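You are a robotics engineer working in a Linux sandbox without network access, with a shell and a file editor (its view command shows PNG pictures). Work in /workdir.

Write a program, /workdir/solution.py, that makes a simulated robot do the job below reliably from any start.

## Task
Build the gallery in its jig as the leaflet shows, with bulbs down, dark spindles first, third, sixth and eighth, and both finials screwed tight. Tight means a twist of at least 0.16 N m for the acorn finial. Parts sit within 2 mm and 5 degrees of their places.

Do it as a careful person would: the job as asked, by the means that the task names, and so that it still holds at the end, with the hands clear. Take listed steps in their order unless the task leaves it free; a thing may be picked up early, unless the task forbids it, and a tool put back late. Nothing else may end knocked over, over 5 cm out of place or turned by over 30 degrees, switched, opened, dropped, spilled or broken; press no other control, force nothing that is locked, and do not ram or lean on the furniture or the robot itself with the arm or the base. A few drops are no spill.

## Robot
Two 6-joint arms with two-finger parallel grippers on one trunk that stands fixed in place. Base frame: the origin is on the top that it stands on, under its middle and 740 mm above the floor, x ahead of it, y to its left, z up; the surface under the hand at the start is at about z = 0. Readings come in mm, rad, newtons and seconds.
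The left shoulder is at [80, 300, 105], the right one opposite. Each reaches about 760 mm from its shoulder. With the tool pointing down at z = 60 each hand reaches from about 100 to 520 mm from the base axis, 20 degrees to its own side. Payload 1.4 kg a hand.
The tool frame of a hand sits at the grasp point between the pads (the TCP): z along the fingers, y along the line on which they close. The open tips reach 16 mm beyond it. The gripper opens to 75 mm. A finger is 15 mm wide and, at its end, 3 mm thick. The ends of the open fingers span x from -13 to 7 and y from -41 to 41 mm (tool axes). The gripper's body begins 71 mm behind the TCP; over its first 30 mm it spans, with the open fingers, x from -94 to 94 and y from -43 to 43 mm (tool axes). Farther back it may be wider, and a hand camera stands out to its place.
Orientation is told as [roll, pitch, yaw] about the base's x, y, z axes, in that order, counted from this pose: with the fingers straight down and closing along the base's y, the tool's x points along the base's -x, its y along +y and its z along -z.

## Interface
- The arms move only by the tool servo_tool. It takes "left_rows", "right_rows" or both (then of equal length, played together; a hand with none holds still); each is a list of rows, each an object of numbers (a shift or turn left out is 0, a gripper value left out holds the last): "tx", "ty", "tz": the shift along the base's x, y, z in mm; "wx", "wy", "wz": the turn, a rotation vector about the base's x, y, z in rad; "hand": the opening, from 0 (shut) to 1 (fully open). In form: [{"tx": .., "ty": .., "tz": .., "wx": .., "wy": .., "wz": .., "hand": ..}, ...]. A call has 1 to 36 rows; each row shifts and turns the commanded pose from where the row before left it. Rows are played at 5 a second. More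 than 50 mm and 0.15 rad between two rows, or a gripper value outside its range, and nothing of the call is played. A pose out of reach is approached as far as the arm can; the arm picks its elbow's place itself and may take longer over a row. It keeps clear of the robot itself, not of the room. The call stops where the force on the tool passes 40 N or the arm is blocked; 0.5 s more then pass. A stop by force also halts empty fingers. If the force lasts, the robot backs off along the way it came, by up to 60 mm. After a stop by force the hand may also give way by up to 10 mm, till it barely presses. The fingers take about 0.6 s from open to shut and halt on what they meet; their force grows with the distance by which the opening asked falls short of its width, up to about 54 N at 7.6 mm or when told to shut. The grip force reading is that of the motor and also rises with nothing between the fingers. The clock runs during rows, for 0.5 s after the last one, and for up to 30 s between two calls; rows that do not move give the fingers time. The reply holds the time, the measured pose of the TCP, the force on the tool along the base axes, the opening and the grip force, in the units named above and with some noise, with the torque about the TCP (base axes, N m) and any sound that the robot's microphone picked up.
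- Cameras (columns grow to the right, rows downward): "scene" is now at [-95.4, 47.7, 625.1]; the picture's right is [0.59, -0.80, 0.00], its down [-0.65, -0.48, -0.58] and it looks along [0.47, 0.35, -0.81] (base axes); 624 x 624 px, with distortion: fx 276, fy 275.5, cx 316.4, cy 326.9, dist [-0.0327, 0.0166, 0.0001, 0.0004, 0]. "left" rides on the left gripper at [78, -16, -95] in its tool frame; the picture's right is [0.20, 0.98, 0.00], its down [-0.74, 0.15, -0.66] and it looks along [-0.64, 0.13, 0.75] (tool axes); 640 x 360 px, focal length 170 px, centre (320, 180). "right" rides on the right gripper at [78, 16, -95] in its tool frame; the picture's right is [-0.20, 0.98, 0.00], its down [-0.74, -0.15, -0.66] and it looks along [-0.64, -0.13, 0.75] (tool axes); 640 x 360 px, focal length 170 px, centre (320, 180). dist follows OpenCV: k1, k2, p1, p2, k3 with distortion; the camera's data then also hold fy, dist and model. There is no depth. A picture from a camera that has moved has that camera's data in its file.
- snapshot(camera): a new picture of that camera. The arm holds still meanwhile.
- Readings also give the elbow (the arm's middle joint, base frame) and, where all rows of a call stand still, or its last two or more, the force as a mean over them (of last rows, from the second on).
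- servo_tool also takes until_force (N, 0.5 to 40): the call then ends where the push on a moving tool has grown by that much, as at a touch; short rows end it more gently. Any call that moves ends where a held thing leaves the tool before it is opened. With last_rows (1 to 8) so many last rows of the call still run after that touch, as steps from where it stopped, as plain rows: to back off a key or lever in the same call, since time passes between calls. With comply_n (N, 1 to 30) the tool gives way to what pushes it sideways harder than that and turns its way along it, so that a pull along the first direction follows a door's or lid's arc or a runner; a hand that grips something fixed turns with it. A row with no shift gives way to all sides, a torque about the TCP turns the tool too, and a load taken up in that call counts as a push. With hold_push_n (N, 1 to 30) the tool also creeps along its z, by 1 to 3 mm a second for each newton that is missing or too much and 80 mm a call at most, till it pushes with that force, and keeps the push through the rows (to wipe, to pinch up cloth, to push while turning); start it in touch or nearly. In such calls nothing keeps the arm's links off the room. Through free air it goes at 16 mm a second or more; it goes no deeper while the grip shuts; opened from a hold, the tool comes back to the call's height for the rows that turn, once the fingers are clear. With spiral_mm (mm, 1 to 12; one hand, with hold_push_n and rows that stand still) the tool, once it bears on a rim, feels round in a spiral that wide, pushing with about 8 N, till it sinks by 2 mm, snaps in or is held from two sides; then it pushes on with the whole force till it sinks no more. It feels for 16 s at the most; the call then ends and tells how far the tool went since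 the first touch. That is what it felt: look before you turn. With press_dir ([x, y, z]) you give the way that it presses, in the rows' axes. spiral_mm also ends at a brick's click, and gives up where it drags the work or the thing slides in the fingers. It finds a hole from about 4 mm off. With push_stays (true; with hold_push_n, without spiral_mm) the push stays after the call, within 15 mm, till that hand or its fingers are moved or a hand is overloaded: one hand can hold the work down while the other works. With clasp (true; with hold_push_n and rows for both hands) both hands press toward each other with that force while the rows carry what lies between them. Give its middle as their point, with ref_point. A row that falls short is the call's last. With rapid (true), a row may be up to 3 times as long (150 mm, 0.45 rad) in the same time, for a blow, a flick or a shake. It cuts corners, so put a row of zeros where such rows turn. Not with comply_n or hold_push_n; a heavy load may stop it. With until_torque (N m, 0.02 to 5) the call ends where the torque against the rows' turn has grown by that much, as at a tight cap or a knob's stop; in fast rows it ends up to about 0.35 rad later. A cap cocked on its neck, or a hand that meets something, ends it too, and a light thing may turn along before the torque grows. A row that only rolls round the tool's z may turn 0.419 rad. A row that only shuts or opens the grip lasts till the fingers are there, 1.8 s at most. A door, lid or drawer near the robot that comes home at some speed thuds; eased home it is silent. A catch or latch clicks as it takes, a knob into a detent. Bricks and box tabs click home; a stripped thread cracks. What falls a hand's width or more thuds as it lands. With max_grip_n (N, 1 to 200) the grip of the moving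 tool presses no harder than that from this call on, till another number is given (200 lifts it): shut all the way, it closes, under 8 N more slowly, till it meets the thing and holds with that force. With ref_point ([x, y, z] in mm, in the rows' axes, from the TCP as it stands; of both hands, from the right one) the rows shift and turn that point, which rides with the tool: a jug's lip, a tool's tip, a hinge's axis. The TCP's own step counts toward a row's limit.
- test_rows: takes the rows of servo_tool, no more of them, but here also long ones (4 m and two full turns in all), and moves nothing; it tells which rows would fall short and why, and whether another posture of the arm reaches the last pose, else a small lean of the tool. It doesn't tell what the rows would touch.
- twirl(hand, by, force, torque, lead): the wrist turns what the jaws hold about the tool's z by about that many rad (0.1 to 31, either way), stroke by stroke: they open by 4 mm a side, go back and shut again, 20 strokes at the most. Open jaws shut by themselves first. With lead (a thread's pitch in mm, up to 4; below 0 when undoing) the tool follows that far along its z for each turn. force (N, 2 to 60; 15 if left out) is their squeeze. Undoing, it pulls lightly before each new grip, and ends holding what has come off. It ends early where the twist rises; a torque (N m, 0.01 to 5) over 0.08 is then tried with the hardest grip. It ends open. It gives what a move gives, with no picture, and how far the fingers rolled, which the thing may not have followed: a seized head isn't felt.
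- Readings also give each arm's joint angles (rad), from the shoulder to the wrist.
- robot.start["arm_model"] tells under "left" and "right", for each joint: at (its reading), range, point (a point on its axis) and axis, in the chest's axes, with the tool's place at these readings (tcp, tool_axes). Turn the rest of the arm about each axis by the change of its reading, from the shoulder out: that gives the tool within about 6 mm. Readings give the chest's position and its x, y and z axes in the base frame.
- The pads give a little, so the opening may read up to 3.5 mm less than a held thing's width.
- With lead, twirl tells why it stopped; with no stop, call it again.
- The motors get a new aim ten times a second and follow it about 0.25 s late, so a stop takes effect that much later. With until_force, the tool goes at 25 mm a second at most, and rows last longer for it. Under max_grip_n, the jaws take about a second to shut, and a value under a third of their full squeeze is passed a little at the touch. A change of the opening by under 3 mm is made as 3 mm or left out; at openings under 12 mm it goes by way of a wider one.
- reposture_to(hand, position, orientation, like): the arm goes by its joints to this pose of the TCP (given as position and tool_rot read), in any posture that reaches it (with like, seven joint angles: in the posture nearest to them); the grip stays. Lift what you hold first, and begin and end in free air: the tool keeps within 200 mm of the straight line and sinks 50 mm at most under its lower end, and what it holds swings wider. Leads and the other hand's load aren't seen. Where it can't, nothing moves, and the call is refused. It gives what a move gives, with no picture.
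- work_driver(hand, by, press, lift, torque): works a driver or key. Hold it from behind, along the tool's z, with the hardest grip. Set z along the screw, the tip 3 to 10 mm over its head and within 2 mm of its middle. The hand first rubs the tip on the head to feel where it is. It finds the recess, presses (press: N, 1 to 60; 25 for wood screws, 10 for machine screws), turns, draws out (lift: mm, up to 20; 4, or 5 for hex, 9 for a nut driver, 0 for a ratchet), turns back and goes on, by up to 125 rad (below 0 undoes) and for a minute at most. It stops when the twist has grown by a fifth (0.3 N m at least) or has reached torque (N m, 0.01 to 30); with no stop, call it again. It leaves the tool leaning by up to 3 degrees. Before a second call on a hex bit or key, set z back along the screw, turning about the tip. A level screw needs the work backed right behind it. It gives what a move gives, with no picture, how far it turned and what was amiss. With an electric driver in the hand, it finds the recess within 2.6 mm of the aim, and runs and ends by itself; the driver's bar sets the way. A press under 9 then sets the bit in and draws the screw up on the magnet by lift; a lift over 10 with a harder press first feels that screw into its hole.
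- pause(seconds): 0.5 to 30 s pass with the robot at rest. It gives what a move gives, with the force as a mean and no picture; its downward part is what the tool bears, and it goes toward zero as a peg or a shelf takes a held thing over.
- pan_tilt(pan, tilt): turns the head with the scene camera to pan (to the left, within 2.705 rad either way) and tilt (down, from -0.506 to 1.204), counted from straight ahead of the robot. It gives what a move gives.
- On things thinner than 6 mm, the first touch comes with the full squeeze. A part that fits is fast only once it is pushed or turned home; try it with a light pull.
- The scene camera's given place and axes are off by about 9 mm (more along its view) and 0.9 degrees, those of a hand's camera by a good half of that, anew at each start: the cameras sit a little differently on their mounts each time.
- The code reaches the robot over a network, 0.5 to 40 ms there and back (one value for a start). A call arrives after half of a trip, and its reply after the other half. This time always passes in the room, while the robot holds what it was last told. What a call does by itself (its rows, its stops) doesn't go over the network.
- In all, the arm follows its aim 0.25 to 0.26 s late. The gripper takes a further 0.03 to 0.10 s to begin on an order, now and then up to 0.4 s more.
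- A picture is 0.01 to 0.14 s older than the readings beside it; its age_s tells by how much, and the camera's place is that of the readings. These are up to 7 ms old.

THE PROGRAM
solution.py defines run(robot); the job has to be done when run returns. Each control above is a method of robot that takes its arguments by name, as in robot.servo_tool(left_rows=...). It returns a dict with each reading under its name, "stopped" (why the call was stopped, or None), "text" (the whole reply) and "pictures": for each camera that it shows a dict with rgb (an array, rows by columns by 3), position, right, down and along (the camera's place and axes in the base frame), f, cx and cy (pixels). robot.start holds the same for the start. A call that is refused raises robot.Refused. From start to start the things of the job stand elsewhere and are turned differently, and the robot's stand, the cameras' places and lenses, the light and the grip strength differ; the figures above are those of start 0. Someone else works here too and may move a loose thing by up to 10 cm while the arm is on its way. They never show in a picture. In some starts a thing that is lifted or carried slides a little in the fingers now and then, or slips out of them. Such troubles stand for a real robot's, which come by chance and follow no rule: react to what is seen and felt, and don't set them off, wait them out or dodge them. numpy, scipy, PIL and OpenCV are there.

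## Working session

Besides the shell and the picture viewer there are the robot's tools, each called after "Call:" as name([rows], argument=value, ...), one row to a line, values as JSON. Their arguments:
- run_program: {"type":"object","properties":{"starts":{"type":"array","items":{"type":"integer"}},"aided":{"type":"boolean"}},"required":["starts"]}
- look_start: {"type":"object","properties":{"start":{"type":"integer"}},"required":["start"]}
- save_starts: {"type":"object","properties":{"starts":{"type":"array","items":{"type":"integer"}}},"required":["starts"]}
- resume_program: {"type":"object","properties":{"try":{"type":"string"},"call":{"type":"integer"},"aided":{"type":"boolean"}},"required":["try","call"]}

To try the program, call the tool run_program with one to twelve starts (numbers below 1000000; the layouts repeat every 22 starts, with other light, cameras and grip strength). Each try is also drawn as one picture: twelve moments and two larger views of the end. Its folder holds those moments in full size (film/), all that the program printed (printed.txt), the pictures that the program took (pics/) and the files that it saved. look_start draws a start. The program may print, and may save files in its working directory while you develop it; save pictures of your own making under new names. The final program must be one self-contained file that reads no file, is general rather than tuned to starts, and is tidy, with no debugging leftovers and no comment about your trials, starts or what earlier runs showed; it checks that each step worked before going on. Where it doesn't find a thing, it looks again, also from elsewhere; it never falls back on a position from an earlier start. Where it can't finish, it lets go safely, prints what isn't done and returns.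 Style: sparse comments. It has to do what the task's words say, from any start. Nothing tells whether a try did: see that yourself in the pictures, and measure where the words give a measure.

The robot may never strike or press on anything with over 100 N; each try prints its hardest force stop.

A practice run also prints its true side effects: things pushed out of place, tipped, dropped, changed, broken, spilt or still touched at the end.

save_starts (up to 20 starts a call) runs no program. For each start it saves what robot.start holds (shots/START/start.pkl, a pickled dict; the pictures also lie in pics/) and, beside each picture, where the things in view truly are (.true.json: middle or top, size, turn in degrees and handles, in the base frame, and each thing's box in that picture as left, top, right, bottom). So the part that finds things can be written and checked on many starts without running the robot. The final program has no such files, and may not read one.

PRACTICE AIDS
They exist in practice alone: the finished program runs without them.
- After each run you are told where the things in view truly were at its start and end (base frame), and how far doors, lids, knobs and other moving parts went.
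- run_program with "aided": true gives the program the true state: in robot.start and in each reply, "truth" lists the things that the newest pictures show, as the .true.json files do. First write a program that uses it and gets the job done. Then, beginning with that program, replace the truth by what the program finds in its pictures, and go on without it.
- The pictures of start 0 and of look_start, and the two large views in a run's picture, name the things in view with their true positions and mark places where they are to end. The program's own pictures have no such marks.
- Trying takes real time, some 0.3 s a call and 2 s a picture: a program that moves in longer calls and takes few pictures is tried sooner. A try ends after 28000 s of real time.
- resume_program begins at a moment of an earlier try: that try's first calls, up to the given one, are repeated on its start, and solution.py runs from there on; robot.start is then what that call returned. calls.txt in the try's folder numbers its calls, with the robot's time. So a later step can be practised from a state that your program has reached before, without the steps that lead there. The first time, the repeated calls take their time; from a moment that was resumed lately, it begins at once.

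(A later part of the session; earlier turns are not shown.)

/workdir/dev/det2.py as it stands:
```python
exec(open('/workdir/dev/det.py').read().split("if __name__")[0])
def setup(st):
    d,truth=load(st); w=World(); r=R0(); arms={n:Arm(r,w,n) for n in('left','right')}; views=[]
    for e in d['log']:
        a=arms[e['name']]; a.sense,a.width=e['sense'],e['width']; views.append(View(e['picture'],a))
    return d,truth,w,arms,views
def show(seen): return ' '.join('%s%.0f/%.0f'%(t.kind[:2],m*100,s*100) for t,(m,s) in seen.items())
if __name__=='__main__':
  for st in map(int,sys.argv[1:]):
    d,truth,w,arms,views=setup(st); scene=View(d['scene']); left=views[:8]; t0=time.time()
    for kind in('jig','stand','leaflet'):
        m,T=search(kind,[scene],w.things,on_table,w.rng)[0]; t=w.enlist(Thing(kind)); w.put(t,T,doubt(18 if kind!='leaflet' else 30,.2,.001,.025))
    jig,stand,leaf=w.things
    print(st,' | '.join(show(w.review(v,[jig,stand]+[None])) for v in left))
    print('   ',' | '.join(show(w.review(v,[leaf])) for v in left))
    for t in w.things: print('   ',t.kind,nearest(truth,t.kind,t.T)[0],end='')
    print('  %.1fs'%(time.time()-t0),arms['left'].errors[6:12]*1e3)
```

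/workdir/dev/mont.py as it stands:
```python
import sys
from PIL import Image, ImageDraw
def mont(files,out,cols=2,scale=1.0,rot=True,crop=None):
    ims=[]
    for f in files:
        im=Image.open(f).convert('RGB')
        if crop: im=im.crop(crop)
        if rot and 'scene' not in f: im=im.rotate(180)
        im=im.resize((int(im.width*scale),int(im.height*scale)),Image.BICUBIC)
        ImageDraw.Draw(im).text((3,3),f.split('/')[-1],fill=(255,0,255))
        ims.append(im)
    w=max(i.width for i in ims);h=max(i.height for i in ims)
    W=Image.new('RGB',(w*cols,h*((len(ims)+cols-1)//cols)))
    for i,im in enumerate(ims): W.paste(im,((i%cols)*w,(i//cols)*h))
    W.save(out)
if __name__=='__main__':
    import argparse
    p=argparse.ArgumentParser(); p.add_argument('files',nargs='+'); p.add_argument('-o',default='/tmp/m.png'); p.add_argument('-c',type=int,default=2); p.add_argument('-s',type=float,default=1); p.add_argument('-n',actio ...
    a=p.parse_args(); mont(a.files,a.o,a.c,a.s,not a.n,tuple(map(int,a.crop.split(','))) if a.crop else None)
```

View /tmp/m.png

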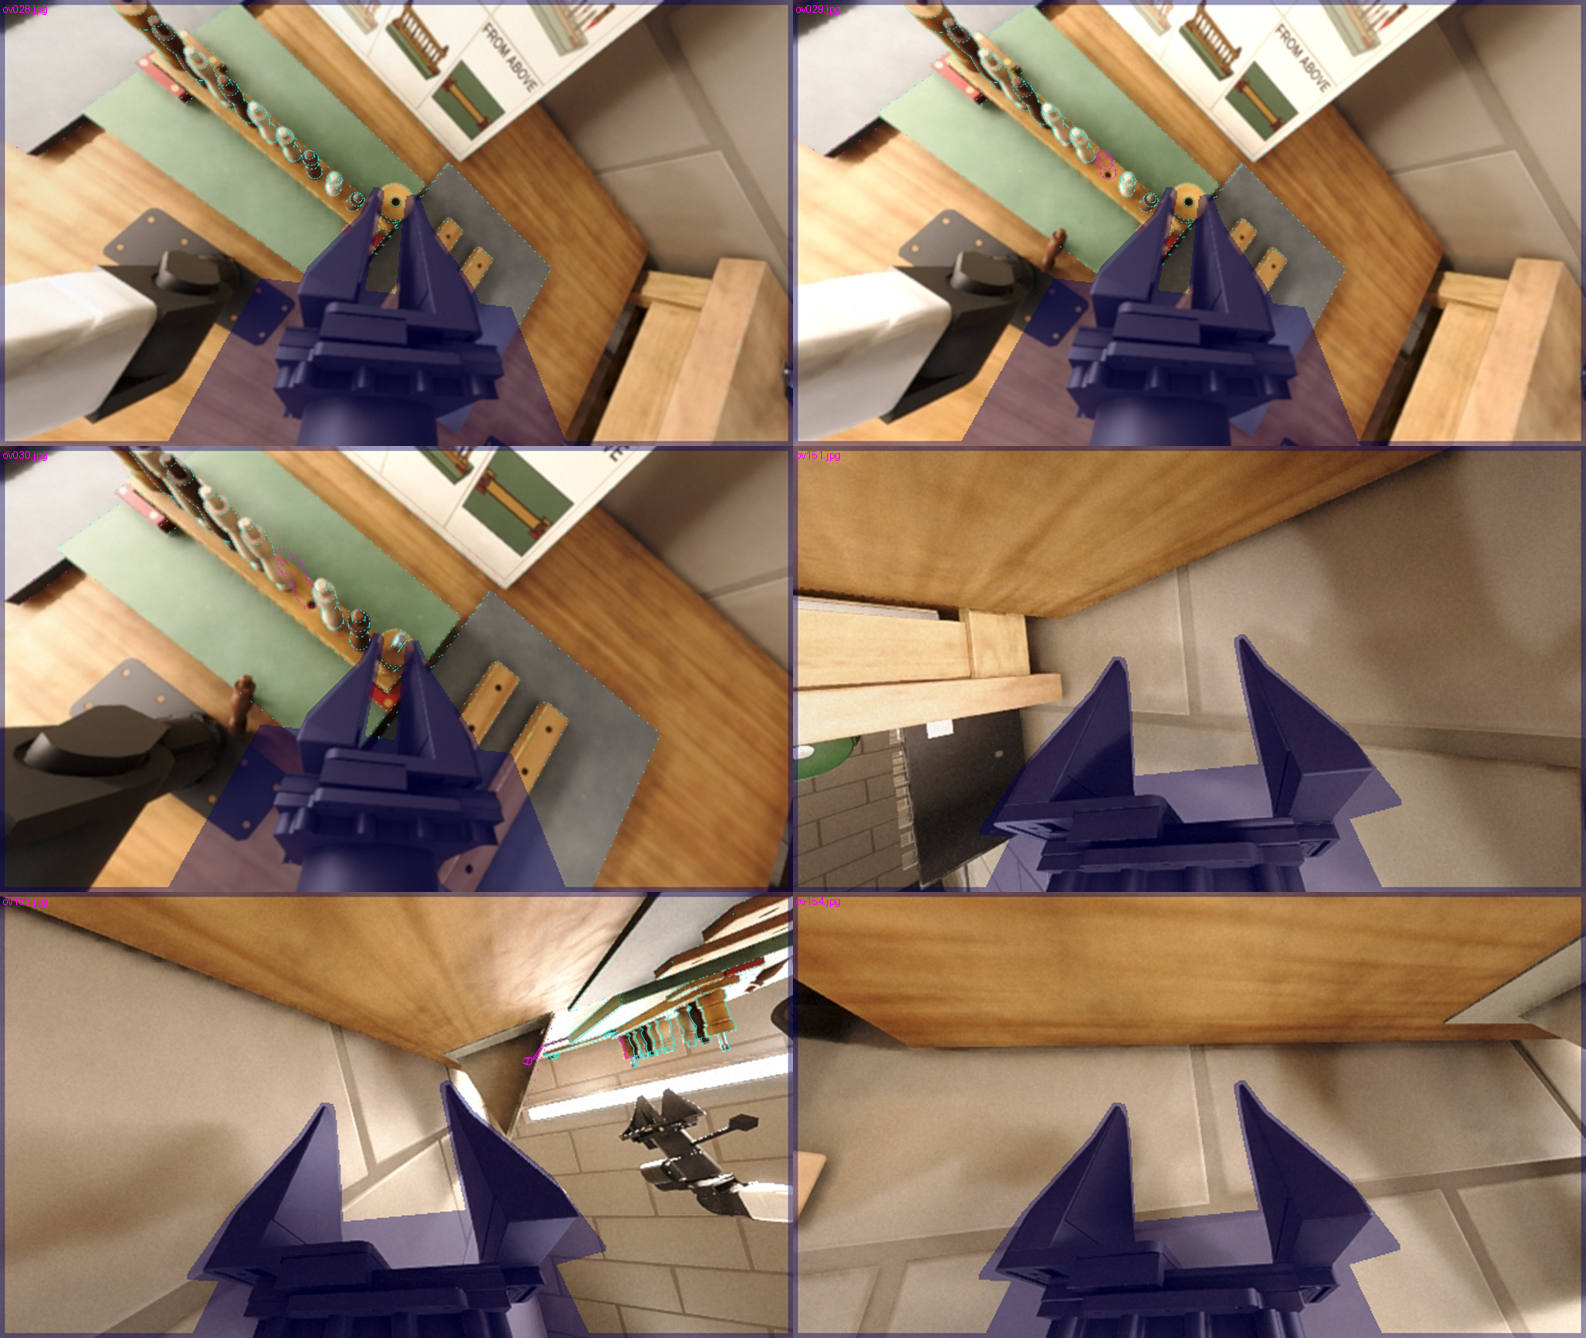

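```bash
cd /workdir && sed -n 28,169p src/g_search.py; cat dev/replay.py; sed -n '93,118p' runs/046_start403/log.txt | cut -c1-170
```

```text
def level(things, points):
    """The height of the table, or of the board or jig on it, under these points."""
    z = np.zeros(len(points))
    for thing in things:
        if thing.kind in LEVELS:
            inside = np.abs(carry(inv(thing.T), points * [1, 1, 0]))[:, :2] < thing.shape.boxes[0][1, :2]
            z[inside.all(1)] = LEVELS[thing.kind]
    return z


def corners(T, solid, grow):
    drum = [(np.cos(a), np.sin(a), z) for a in np.arange(8) * np.pi / 4 for z in (-1, 1)]
    return carry(T, solid[:3] + (solid[3:6] + grow) * np.array(drum if solid[6] else list(product((-1, 1), repeat=3))))


def mask_known(view, things):
    """Hides the robot and the known things from a search, but not what stands on them."""
    known = np.zeros_like(view.mask)
    for thing in sorted(things, key=lambda t: t.kind not in LEVELS):
        for k, solid in enumerate(thing.shape.solids):
            view.paint(known, corners(thing.T, solid, 2.5), 1)
            if k == 0 and thing.kind in LEVELS:
                view.paint(known, corners(thing.T, solid, -3)[1::2] + 3 * Z, 0)
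    for solid in FRAME:
        view.paint(known, corners(pose(), solid, 6), 1)
    view.mask, view.maps = view.mask | known, {}


def tone(views, point):
    """Brightness, redness and yellowness at a point, as most views show them."""
    tones = [view.sample(view.tones, view.project(point)[0][None, None])[0, 0]
             for view in views if view.shows(*view.project(point))]
    return np.median([(t[0], t[1] / t[0], t[2] / t[0]) for t in tones] or [(0, 0, 0)], axis=0)


def roundness(shape, poses, views, ends=np.maximum):
    """How much better the form of a turned part explains the light and shade at each pose than beyond its ends."""
    shares = []
    for slide in np.array([0, -1.5, 1.5]) * shape.radius:
        slid, spread, total = poses @ pose(Z * slide), 0, 0
        for view in views:
            sums = view.moments(shape, slid)
            means, weight = sums[:, 0, 1:], sums[:, 0, 0]
            spread = spread + sums[:, 1:, 1:] - means[:, None] * means[..., None] / (weight[:, None, None] + 1e-6)
            total = total + weight
        light = np.linalg.solve(spread[:, :3, :3] + 0.1 * EYE, spread[:, :3, 3:])[..., 0]
        shares.append(dot(light, spread[:, :3, 3]) / (spread[:, 3, 3] + 0.02 * total + 0.1))
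    return shares[0] - ends(*shares[1:])


def blob_seeds(views, things, rests, wanted, rng):
    """Rows (x, y, yaw, rest, rise, pitch) around the spots where edges of all directions gather."""
    x, y = np.meshgrid(*(np.arange(lo, hi, 5) for lo, hi in TABLE.T))
    points = np.c_[x.ravel(), y.ravel(), np.zeros(x.size)]
    points[:, 2] = level(things, points) + 18
    got, seen = 0, 0
    for view in views:
        pixels, depth = view.project(points)
        shown = view.shows(pixels, depth)
        got, seen = got + shown * np.sort(view.edge_map(5)[:, view.index(pixels)], 0)[:5].mean(0), seen + shown
    lively = (got / (seen + 0.5) * wanted(points)).astype(np.float32)
    peaks = np.nonzero((lively > 0) & (lively == cv2.dilate(lively.reshape(x.shape), np.ones((7, 7))).ravel()))[0]
    if not len(peaks):
        return np.zeros((0, 6))
    count = min(50000, 8000 * len(peaks))
    spots = points[rng.choice(peaks[np.argsort(-lively[peaks])[:30]], count), :2] + rng.normal(size=(count, 2)) * 14
    propped = (rng.random((count, 1)) < 0.3) * rng.normal((4, 0), (4, 0.3), (count, 2))
    return np.c_[spots, rng.uniform(-np.pi, np.pi, count), rng.integers(len(rests), size=count), propped]


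def line_seeds(views, shape, rests, wanted, rng):
    """Such rows that each lay a level edge of the shape on an edge in a picture."""
    marks, rows = shape.marks[(np.abs(shape.marks[:, 5]) < 0.01) & (shape.marks[:, 12] == Shape.CREASE)], []
    for view in views:
        strength, angle = view.lines()
        row, column = np.nonzero(strength > 0.5)
        k = rng.choice(np.arange(len(row)), 150000 // len(views) * (len(row) > 0))
        mark, rest = rng.choice(marks, len(k)), rng.integers(len(rests), size=len(k))
        pixels, normal, z = np.c_[column[k], row[k]], angle[row[k], column[k]], mark[:, 2] + rests[rest, 2, 3]
        a, b = view.onto(pixels, z), view.onto(pixels + np.c_[-np.sin(normal), np.cos(normal)], z)
        yaw = heading((b - a).T) - heading(mark[:, 3:5].T) + np.pi * rng.integers(2, size=len(k))
        origin = a[:, :2] @ [1, 1j] - mark[:, :2] @ [1, 1j] * np.exp(1j * yaw)
        rows.append(np.c_[origin.real, origin.imag, yaw, rest, np.zeros((len(k), 2))])
    rows = np.vstack(rows)
    return rng.permutation(rows[on_table(rows) & wanted(rows)])[:40000]


def search(kind, views, things, wanted, rng, ends=np.maximum):
    """Where a shape's edges fit the views, the best first: merit, pose and its doubt. wanted tells where to seek."""
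    shape, rests, small = SHAPES[kind], np.array(RESTS.get(kind, [pose()])), kind in SMALL

    def posed(rows):
        x, y, yaw, rest, rise, pitch = rows.T
        c, s, cp, sp = np.cos(yaw), np.sin(yaw), np.cos(pitch), np.sin(pitch)
        rest = rests[rest.astype(int)]
        R = np.moveaxis([[c * cp, -s, c * sp], [s * cp, c, s * sp], [-sp, 0 * c, cp]], 2, 0)
        T, middle = rest.copy(), rest[:, :3] @ np.r_[shape.middle, 1] * small
        T[:, :3, 3] -= middle
        T[:, :3] = R @ T[:, :3]
        T[:, :3, 3] += middle + np.c_[x, y, rise + level(things, rows[:, :3]) * small]
        return T

    def merit(rows, blur, edges, shaded=small):
        poses, every = posed(rows), max(1, shape.count // edges)
        got, seen = sum(view.merit(shape, poses, blur, every) for view in views)
        value = got / (seen + 0.2) + (0.45 * roundness(shape, poses, views, ends) if shaded else 0)
        return value * np.where(rows[:, 5] == 0, 1, 0.88) * wanted(rows)

    rows = blob_seeds(views, things, rests, wanted, rng) if small else line_seeds(views, shape, rests, wanted, rng)
    if not len(rows):
        return []
    rows = rows[np.argsort(-merit(rows, 2 if small else 3, 70, False))[:8000]]
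    rows = rows[np.argsort(-merit(rows, 2, 70))] if small else rows
    for keep, blur, mm in ((500, 2, 5), (250, 2, 4), (120, 2, 3), (70, 1, 2), (40, 1, 1.5), (30, 1, 1), (30, 1, 0.6)):
        rows = rows[:10 * keep]
        cells = np.c_[rows[:, :2] // 14, rows[:, 3], rows[:, 5] == 0, np.round(posed(rows)[:, :2, 2 * small] / 0.7)]
        rows = rows[np.sort(np.unique(cells, axis=0, return_index=True)[1])][:keep]
        steps = rng.normal(size=(len(rows), 24, 6)) * [1, 1, 1 / shape.radius, 0, 0.6, 0.03] * rng.choice((0.4, 1, 3), (24, 1))
        steps[rows[:, 5] == 0, :, 4:] = 0
        if not small:
            steps[:, 16:] = 10 * steps[:, 16:, :1] * np.c_[np.cos(rows[:, 2]), np.sin(rows[:, 2]), 0 * rows[:, :4]][:, None]
        steps[:, 0] = 0
        tries = rows[:, None] + mm * steps
        merits = merit(tries.reshape(-1, 6), blur, 70 if keep > 70 else 200).reshape(len(rows), -1)
        order = np.argsort(-merits.max(1))
        rows = tries[order, merits.argmax(1)[order]]
    room, inner, found = Room(things), shape.middle + (shape.cloud[::3] - shape.middle) * 0.8, []
    for value, row, T in zip(merits.max(1)[order], rows, posed(rows)):
        _, red, yellow = tone(views, carry(T, shape.middle))
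        if value > 0.1 and (kind != 'finial' or yellow > 0.12 and red > 0.3) and room.clearance(carry(T, inner)) > -1:
            found.append((value, T, resting(shape, T, 3, row[5] != 0) if small else doubt(4, 0.2, 0.001, 0.02)))
    return found


def resting(shape, T, mm, propped=False):
    """The doubt in the pose of a turned part that rests within some mm of T."""
    R, flat_out = T[:3, :3], lean(T) > 0.8
    angles = (0.15, 0.15) if propped else (0.12, 0.08 if shape is SHAPES['finial'] else 0.02) if flat_out else (0.01, 0.01)
    M = lever(-R @ shape.middle) @ np.block([[EYE, 0 * EYE], [0 * EYE, R]])
    return M @ np.diag(np.array([mm, mm, 2.5 if propped else 0.4, *angles, 1e-4]) ** 2) @ M.T


import sys,json,glob,os; sys.path.insert(0,'/workdir/dev'); os.makedirs('/tmp/rp',exist_ok=True)
import build; _cwd=os.getcwd(); os.chdir('/tmp/rp'); exec(build.source(['/workdir/dev/devlib.py','/workdir/dev/exp_base.py'])); os.chdir(_cwd)
print=_print
from PIL import Image
class NoRobot:
    start={}; Refused=Exception
def load(path): return restore(NoRobot(),path)
def picture(run,n,name='left'):
    p=f'/workdir/runs/{run}/pics/{n:03d}_{name}'; d=json.load(open(p+'.json')); d['rgb']=np.array(Image.open(p+'.png').convert('RGB')); return d
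def widen(J):
    w=J.world
    for a in J.arms:
        if len(a.errors)==36:
            e=a.index.stop; w.cov=np.insert(np.insert(w.cov,[e]*6,0,0),[e]*6,0,1); a.errors=np.r_[a.errors,np.zeros(6)]
            for o in w.owners:
                if o.index.start>=e: o.index=slice(o.index.start+6,o.index.stop+6)
            a.index=slice(a.index.start,e+6)
def state(run,k):
    u=Up(open(f'/workdir/runs/{run}/st{k:03d}.pk','rb')); u.spy=Spy(NoRobot()); n,(J,png,f,c,T,arm,st)=u.load()
    widen(J)
    v=View(dict(rgb=cv2.imdecode(png,1),f=f,cx=c[0]+.35,cy=c[1]+.35,position=T[:3,3],right=T[:3,0],down=T[:3,1],along=T[:3,2]),arm)
    return J,v
def mocked(J):
    exec(open('/workdir/dev/mock.py').read().split("if __name__")[0],globals()); mockify(); m=Mock(0)
    for a in J.arms: m.T[a.name]=a.sent; m.w[a.name]=a.width; a.read(m.reply())
    J.robot._r=m; globals()['save']=lambda *a:None; return m
def explain():
    global route
    _r=route
    def route(arm,room,goal,widths,load):
        r=_r(arm,room,goal,widths,load)
        if r is None:
            for nm,q in (('start',joints(arm.sent,arm.side)),('goal',goal)):
                for lift in (0,25,30,35,40):
                    q=raised(q,arm.side,lift) if lift else q; T=arm.true(q)[0]; _,p,ax=chain(q,arm.side)
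                    print(nm,q,T[:3,3],np.array([room.hand_clearance(T,arm.side,max(widths),50),room.clearance(*arm_balls(p,ax,arm.side),50),elbow_room(T,p,arm.side),room.clearance(carry(T,load[0]),0,50) if load else 0]))
            raise SystemExit
        return r
VERIFY spindle False 0.04
INSPECT fl 0.3 0.5 | s1 0.1 -1.0 | s2 0.4 -0.9 | s3 - | s4 0.3 -1.0 | s5 0.4 -0.7 | s6 0.5 -1.1 | s7 0.5 -0.2 | s8 0.7 -0.4 | e1 0.3 0.1 | e2 1.3 -0.5 | tl - | f1 - | f2 
  look 38 [730] t1070 [ -0.6  -0.2  -0.1   5.  -12.7   2.5] ji84 fo77 to89 po70 po80 fi87 st95 sp92 sp73 sp78 sp91 sp69 sp8 sp78 sp82 le86 bo95 
  look 39 [734] t1074 [ 0.3 -0.1 -0.4 -0.2  0.9  1.8] ji83 fo70 to70 po69 po68 fi82 fi73 st96 sp88 sp67 sp81 sp79 sp81 sp10 sp74 sp79 le100 bo86 
  look 40 [737] t1078 [ 0.5 -0.  -0.  -0.7  1.8 -0.3] ji74 fo71 to66 po84 po71 fi74 fi50 st86 sp87 sp67 sp84 sp70 sp80 sp14 sp75 sp87 le100 bo78 
SEEKOVER spindle highest 0 views 3 11 -> lost
  look 41 [740] t1082 [ 0.8  0.2 -0.2 -0.3 -2.   1. ] ji91 fo70 to59 po75 po64 st94 sp82 sp96 sp84 sp87 sp79 sp90 sp47 le70 bo93 
  look 42 [742] t1084 [ 0.3 -0.2  0.1 -0.7 -2.3 -0.2] ji84 fo75 to89 po73 po76 fi85 st94 sp91 sp75 sp76 sp88 sp76 sp91 sp70 le75 bo94 
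  look 43 [744] t1086 [ 0.7 -0.1 -0.  -0.5  0.4  1.8] ji83 fo73 to72 po86 po55 fi69 fi51 st86 sp79 sp82 sp77 sp62 sp76 sp81 sp77 le97 bo84 
  look 44 [746] t1088 [ 0.6  0.1 -0.3  1.   3.2  1.6] ji79 fo85 to61 po72 po58 fi26 st93 sp79 sp78 sp76 sp66 sp81 sp89 sp81 le100 bo71 
PICK spindle [165. 171.   8.] axis [-1.   -0.03  0.02] lean 89 rating 0.44 100 0 2.9s
  look 45 [750] t1098 [-0.4  0.3  0.4  0.6  0.9 -3.8] ji94 fo75 po83 st93 sp77 sp88 sp66 le77 
  look 46 [753] t1102 [-0.5  0.3  0.1  0.6  3.8  0.3] ji90 fo72 po62 st93 sp96 sp78 sp93 sp87 sp78 sp88 le65 
  look 47 [756] t1106 [-0.1  0.6 -0.2  0.2  1.8 -0.4] ji52 fo65 to34 po65 po73 fi85 st92 sp79 sp89 sp81 sp59 sp81 sp97 le58 bo76 
PICK spindle [140. 176.  34.] axis [ 1.   -0.03 -0.02] lean 91 rating 0.27 28 26 25 32 24 3.4s
PICK spindle none  4.4s
  look 48 [759] t1118 [ 0.4 -0.2 -0.   2.1 -2.4  2. ] ji86 to73 po78 fi81 fi84 le65 bo94 
  look 49 [761] t1120 [ 0.6 -0.4 -0.   0.4  0.8 -0.8] ji93 fo75 to95 po86 fi89 fi60 sp58 sp76 sp75 le97 bo94 
  look 50 [764] t1123 [ 0.   0.3 -0.3  2.3  0.6 -0.3] ji73 fo81 to100 po84 fi38 sp94 sp83 sp64 sp94 sp85 le69 bo98 
  look 51 [767] t1127 [-0.6 -0.3 -0.3  0.2  8.   3.6] ji81 fo66 to74 po63 fi85 fi60 sp47 bo88 
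  look 52 [771] t1137 [-0.9  2.2  0.5  1.2  9.9  2.9] ji73 fo84 po64 st89 sp78 sp85 
  look 53 [774] t1141 [-0.1  0.1  0.1  2.4  2.  -3.8] ji92 fo72 po68 st86 sp82 sp87 sp95 le88 
  look 54 [776] t1143 [ 0.9  0.1  0.1 -1.7 -1.2 -0.2] ji100 fo48 po45 st88 sp74 le88 
  look 55 [778] t1145 [ 0.1 -0.   0.3 -0.3 -2.1 -0.1] ji94 st96 le61 bo100 
PICK spindle [132. 598.  17.] axis [-1.   -0.08 -0.02] lean 91 rating 0.56 54 53 53 60 64 7.2s
  look 56 [780] t1156 [-0.3  0.1  0.1  0.5  3.   4.3] ji81 fo76 to95 po54 fi92 fi55 sp76 sp78 sp58 le100 bo94 
```

```bash
cd /workdir && cat src/d_world.py; ls dev
```

```text
# ---------------------------------------------------------------- what is known of arms and things

SEEN = 0.6


def doubt(xy, z, tilt, yaw):
    return np.diag(np.array([xy, xy, z, tilt, tilt, yaw]) ** 2)


class Thing:
    """A part. T is its pose in the base frame, or in the tool frame of the arm that holds it."""
    cargo = ()  # while it is sought: what sits on it, and where
    blanks = ()  # where it was looked for in vain

    def __init__(self, kind):
        self.kind, self.shape, self.T = kind, SHAPES[kind], None
        self.arm = self.index = self.on = self.last_seen = None
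        self.match = self.share = self.sunk = 0

    def correct(self, d):
        if self.T is not None:
            self.T = nudged(self.T, d)

    @property
    def place(self):
        return self.T if self.arm is None else self.arm.tool @ self.T

    @property
    def middle(self):
        return carry(self.place, self.shape.middle)

    @property
    def pile(self):
        """This thing and those under it."""
        return [self] + ([] if self.on is None else self.on.pile)

    @property
    def base(self):
        return self.pile[-1]

    def lose(self):
        self.last_seen, self.T, self.arm, self.on, self.sunk = self.middle, None, None, None, 0


class Body:
    """How an arm truly stands for its readings: base, zeros, sag, play, slack, camera mount and drift."""
    BASE, ZERO, SAG, PLAY, SLACK, MOUNT, DRIFT = (slice(k, k + 6) for k in range(0, 42, 6))
    SLACK_SIZE = 0.002

    def __init__(self, side):
        self.side, self.mount, self.q, self.sense = side, pose(), np.zeros(6), np.zeros(6)
        self.index, self.errors = None, np.zeros(42)
        self.errors[self.SAG] = [0, 0.0007, 0.0014, 0.003, 0.015, 0.01]

    def prior(self):
        free = float(self.side < 0)
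        return np.diag(np.r_[8 * free + 0.01, 8 * free + 0.01, 4, 0.012, 0.02, 1e-5, 0.03 * free + 1e-5, [0.025] * 5,
                             1e-5, 0.0005, 0.0008, 0.003, 0.012, 0.015, 0.002, [0.0007] * 5, [self.SLACK_SIZE] * 6,
                             3.5, 3.5, 3.5, 0.007, 0.007, 0.007, [0] * 6] ** 2)

    def correct(self, d):
        self.errors = self.errors + d

    def stand(self):
        """The true pose of the frame in which the arm is read."""
        origin = base_of(self.side)
        return nudged(pose(origin), self.errors[self.BASE] + self.errors[self.DRIFT]) @ pose(-origin)

    def offsets(self, load):
        e = self.errors
        return e[self.ZERO] + e[self.SAG] * load + e[self.PLAY] * self.sense + e[self.SLACK]

    def true(self, q):
        """The tool's true pose at these readings, and its twist by the errors."""
        load = gravity(*chain(q + self.errors[self.ZERO], self.side))
        T, points, axes = chain(q + self.offsets(load), self.side)
        J = np.vstack([np.cross(axes, T[:3, 3] - points).T, axes.T])
        by_base = lever(T[:3, 3] - base_of(self.side))
        return self.stand() @ T, np.hstack([by_base, J, J * load, J * self.sense, J, np.zeros((6, 6)), by_base])

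    @property
    def tool(self):
        return self.true(self.q)[0]

    def camera(self):
        T, J = self.true(self.q)
        C = T @ nudged(self.mount, self.errors[self.MOUNT])
        J = lever(C[:3, 3] - T[:3, 3]) @ J
        J[:, self.MOUNT] = both(T[:3, :3])
        return C, J

    def aim(self, T):
        """The readings at which the tool truly stands at T."""
        q = joints(inv(self.stand()) @ T, self.side)
        return q - self.offsets(gravity(*chain(q, self.side)))


class World:
    """A Kalman filter over the arms' errors and the things' poses, fed with the edges in the hands' pictures."""

    def __init__(self):
        self.cov, self.owners = np.zeros((0, 0)), []
        self.rng = np.random.default_rng(0)

    @property
    def things(self):
        """The things whose place is known."""
        return [owner for owner in self.owners if isinstance(owner, Thing) and owner.T is not None]

    def enlist(self, owner, cov=np.zeros((6, 6))):
        n = len(self.cov)
        owner.index = slice(n, n + len(cov))
        self.cov = np.pad(self.cov, (0, len(cov)))
        self.cov[owner.index, owner.index] = cov
        self.owners.append(owner)
        return owner

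    def remember(self):
        return self.cov.copy(), [dict(vars(owner)) for owner in self.owners]

    def recall(self, memory):
        self.cov = memory[0].copy()
        for owner, state in zip(self.owners, memory[1]):
            vars(owner).update(state)

    def put(self, thing, T, cov, arm=None, on=None):
        """Gives a thing a new pose, uncertain by cov and by as much as the thing that it sits on."""
        thing.T, thing.arm, thing.on, i = T, arm, on, thing.index
        J = np.zeros((6, len(self.cov)))
        if on is not None:
            J[:, on.index] = lever(T[:3, 3] - on.T[:3, 3])
        rows = J @ self.cov
        self.cov[i], self.cov[:, i] = rows, rows.T
        self.cov[i, i] = rows @ J.T + cov

    def loosen(self, thing, cov):
        """Allows for a thing having moved, with all that sits on it."""
        J = np.zeros((len(self.cov), 6))
        for other in self.things:
            if thing in other.pile:
                J[other.index] = lever(other.T[:3, 3] - thing.T[:3, 3])
        self.cov += J @ cov @ J.T

    def fade(self, arm, keep):
        """An arm's slack is drawn anew as it moves, and so is the drift that a wrist bent far aside may have."""
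        passing, bent = np.r_[Body.SLACK, Body.DRIFT], max(abs(arm.q[4] - np.pi / 2) - 0.65, 0)
        keep, size = np.repeat([keep, 1 - (1 - keep) ** 2], 6), np.repeat([Body.SLACK_SIZE, 9 * bent, 0], [6, 3, 3])
        arm.errors, i = arm.errors.copy(), arm.index.start + passing
        arm.errors[passing] *= keep
        self.cov[i] *= keep[:, None]
        self.cov[:, i] *= keep
        self.cov[i, i] += (1 - keep ** 2) * size ** 2

    def correct(self, d):
        for owner in self.owners:
            owner.correct(d[owner.index])

    def sighting(self, view, thing):
        """A thing's edges (for None the fingers'), their flow, and its twist before the camera by the errors."""
        arm = view.arm
        view.T, by_camera = arm.camera()
        tool, by_tool = arm.true(arm.q)
        J = np.zeros((6, len(self.cov)))
        if thing is None:
            T, edges = tool, Edges.of_fingers(view, tool, arm.width)
            J[:, arm.index] = by_tool
        else:
            T = thing.place
            others = [(t.shape, t.place) for t in self.things if t is not thing]
            edges = Edges.of(view, thing.shape, T, others + [(t.shape, T @ local) for t, local in thing.cargo])
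            J[:, thing.index] = np.eye(6) if thing.arm is None else both(tool[:3, :3])
            if thing.arm is not None:
                J[:, arm.index] = lever(T[:3, 3] - tool[:3, 3]) @ by_tool
        J[:, arm.index] -= lever(T[:3, 3] - view.eye) @ by_camera
        return edges, view.flow(edges.points, T[:3, 3]), J

    def solve(self, cov, facts, done):
        """The correction still due after the one done, and the new covariance."""
        info = sum(J.T @ H @ J for J, H, g in facts)
        cov = np.linalg.solve(np.eye(len(cov)) + cov @ info, cov)
        cov = (cov + cov.T) / 2
        return cov @ (sum(J.T @ g for J, H, g in facts) + info @ done) - done, cov

    def polish(self, view, targets, cov, done, reaches):
        """Iterated update from the nearest edges. Returns the correction, the covariance and each target's match."""
        after, matches = cov, {}
        for most in reaches:
            seen = []
            for target in targets:
                edges, flow, J = self.sighting(view, target)
                if len(edges) >= 10:
                    rows = (edges.normal[..., None] * flow).sum(1)
                    reach = np.clip(1.3 + 2 * np.sqrt(dot(rows @ (J @ after @ J.T), rows)), 1.5, most)
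                    seen.append((target, edges, J, rows, *view.seek(edges, reach), reach))
            if not seen:
                break
            step = np.zeros(len(cov))
            for k in range(4):
                facts = [(J, *evidence(edges, rows, offset, strength, offset - rows @ (J @ step), reach * (0.5 + 0.5 ** k)))
                         for _, edges, J, rows, offset, strength, reach in seen]
                step, after = self.solve(cov, facts, done)
            self.correct(step)
            done = done + step
            matches = {target: agreement(edges, strength, offset - rows @ (J @ step))
                       for target, edges, J, rows, offset, strength, _ in seen}
        return done, after, matches

    def absorb(self, view, targets):
        """Takes in what a picture shows of the targets. Returns for each one in view its match and the share in view."""
        arm = view.arm
        blur = np.sqrt(np.diag(self.cov)[arm.index][Body.MOUNT][:3].max())
        view.T = arm.camera()[0]
        view.cover([carry(arm.tool, hull) for hull in arm.hulls()], 2 + int(blur * 1.5))
        sizes = {t: len(self.sighting(view, t)[0]) for t in targets}
        done, cov, matches, good = np.zeros(len(self.cov)), self.cov, {}, []
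        for target in sorted((t for t in targets if sizes[t] >= 10), key=lambda t: (t is not None, -sizes[t])):
            edges, flow, J = self.sighting(view, target)
            if len(edges) < 10:
                continue
            C, start = J @ cov @ J.T, np.zeros(len(cov))
            if ((flow @ C) * flow).sum((1, 2)).mean() > 1.5 ** 2:
                start = cov @ J.T @ np.linalg.solve(C + 1e-12 * np.eye(6), view.hunt(edges, flow, C, self.rng))
                self.correct(start)
            step, after, match = self.polish(view, [target], cov, start, (3, 2))
            matches[target] = match.get(target, 0)
            if matches[target] > (0.72 if start.any() else SEEN):
                good.append(target)
                done, cov = done + step, after
            else:
                self.correct(-step)
        done, self.cov, final = self.polish(view, good, self.cov, done, (1.6, 1.6))
        matches.update(final)
        view.T = arm.camera()[0]
        return {t: (match, sizes[t] / t.shape.count) for t, match in matches.items() if t is not None}

    def review(self, view, targets):
        """Absorbs an earlier picture."""
        arm = view.arm
        now = arm.q, arm.sense, arm.width
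        arm.q, arm.sense, arm.width = view.state
        self.fade(arm, 0)
        seen = self.absorb(view, targets)
        arm.q, arm.sense, arm.width = now
        self.fade(arm, 0)
        return seen


ba0.py
base0.py
brief.py
build.py
col.py
cover.py
dbg1.py
det.py
det2.py
det3.py
det4.py
det5.py
det6.py
devlib.py
drops.py
ed.py
err0.py
err1.py
exp1.py
exp10.py
exp11.py
exp12.py
exp13.py
exp14.py
exp2.py
exp3.py
exp4.py
exp5.py
exp6.py
exp7.py
exp8.py
exp9.py
exp_base.py
exp_hunt.py
fing0.py
full.py
geo0.py
kin0.py
leaf.py
maps.py
mkset.py
mock.py
mont.py
off1.py
replay.py
sv.py
vis0.py
zoom.py
```

```bash
cd /workdir && R=runs/046_start403; python dev/mont.py $R/ov041.jpg $R/ov042.jpg $R/ov043.jpg $R/ov044.jpg $R/ov051.jpg $R/ov052.jpg $R/ov053.jpg $R/ov054.jpg -c 2 -s 0.55 -o /tmp/m.png; head -30 dev/drops.py; head -40 dev/det6.py
```

```text
import sys,os,io,time,traceback
exec(open('/workdir/dev/mock.py').read().split("if __name__")[0])
os.makedirs('/tmp/mock%d'%os.getpid(),exist_ok=True); os.chdir('/tmp/mock%d'%os.getpid())
exec(open('/workdir/solution.py').read()); mockify()
def save(*a): pass
BUF=[]
def print(*a,**k): BUF.append(' '.join(map(str,a)))
_tk=Hands.take
def noisy(s,arm,thing,grip,S):
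    _tk(s,arm,thing,grip,S); thing.T=nudged(thing.T,RNG.normal(size=6)*[.8,.1,.8,.005,.02,.005])
Hands.take=noisy
def one(seed):
    global RNG
    RNG=rng=np.random.default_rng(seed); BUF.clear(); lay=rng.integers(22); J=mock_job(int(lay)); w=J.world
    order=[]
    for stage in J.stages:
        along=J.jig.T[:3,0]*np.sign(J.jig.T[:3,0]@(J.jig.middle-base_of(1)))
        for st in stage: order.append(st)
    k=rng.choice(len(order),p=np.array([1]+[1]*8+[1.5]*2+[1]+[1.5]*2)/16)
    for stage in J.stages:
        along=J.jig.T[:3,0]*np.sign(J.jig.T[:3,0]@(J.jig.middle-base_of(1)))
        done=False
        for st in sorted(stage,key=lambda s:-s.seat.T[:3,3]@along):
            spare=[p for p in st.parts if all(p is not o.part for o in stage)]
            part=min(spare,key=lambda t:norm(t.middle-base_of(1)))
            if st is order[k]: done=True; break
            w.put(part,st.seat.T,doubt(.5,.5,.01,.01),on=st.seat.on); part.sunk=st.seat.entry; st.part=part
        if done: break
    src=part.middle; part.lose(); kind=part.kind; room=Room(J.known())
    for _ in range(1000):
exec(open('/workdir/dev/det2.py').read().rsplit("if __name__",1)[0])
def crops(views,kind,T,n=3,k=4,h=24):
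    sh=SHAPES[kind]; c=carry(T,sh.middle); out=[]
    for v in sorted(views,key=lambda v:norm(v.eye-c)):
        p,d=v.project(c)
        if len(out)<n and v.shows(p,d):
            x,y=p.astype(int); im=np.pad(v.rgb,((h,h),(h,h),(0,0)))[y:y+2*h,x:x+2*h]; im=cv2.resize(im,None,fx=k,fy=k,interpolation=cv2.INTER_CUBIC)
            for q in Edges.of(v,sh,T,[]).pixels: cv2.circle(im,tuple(((q-[x-h,y-h]+.5)*k).astype(int)),1,(0,255,255),-1)
            out.append(im[::-1,::-1])
    return np.hstack(out+[np.zeros((2*h*k,2*h*k,3),np.uint8)]*(n-len(out))).copy()
if __name__=='__main__':
  rows=[]
  for arg in sys.argv[1:]:
    st,kd=arg.split(':'); st=int(st)
    d,truth=load(st); left=[View(e['picture']) for e in d['log'][:8]]; rng=np.random.default_rng(st)
    for kind,known,targets,Ts,masks in pickle.load(open(f'/tmp/cal{st}.pkl','rb')):
        if kind!=kd: continue
        things=[]
        for k,T in known: t=Thing(k); t.T=T; things.append(t)
        for v,T,m in zip(left,Ts,masks): v.T=T; v.mask=np.unpackbits(m).reshape(360,640); mask_known(v,things)
        res=search(kind,left,things,lambda p:norm(p[:,:2]-base_of(1)[:2])<700,rng); sh=SHAPES[kind]; picked=[]; ims=[]
        for m,T in res:
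            c=carry(T,sh.middle)
            if len(picked)<5 and all(norm(c-p)>25 for p in picked):
                picked.append(c); im=crops(left,kind,T,2); e=min(norm(c-t[0]) for t in targets)
                cv2.putText(im,'%s %.2f (%.0f,%.0f) e%.0f'%(arg,m,c[0],c[1],e),(3,14),0,.5,(255,0,255),2); ims.append(im)
        rows.append(np.hstack(ims+[ims[0]*0]*(5-len(ims))))
  cv2.imwrite('/tmp/m.png',np.vstack(rows)[...,::-1])
```

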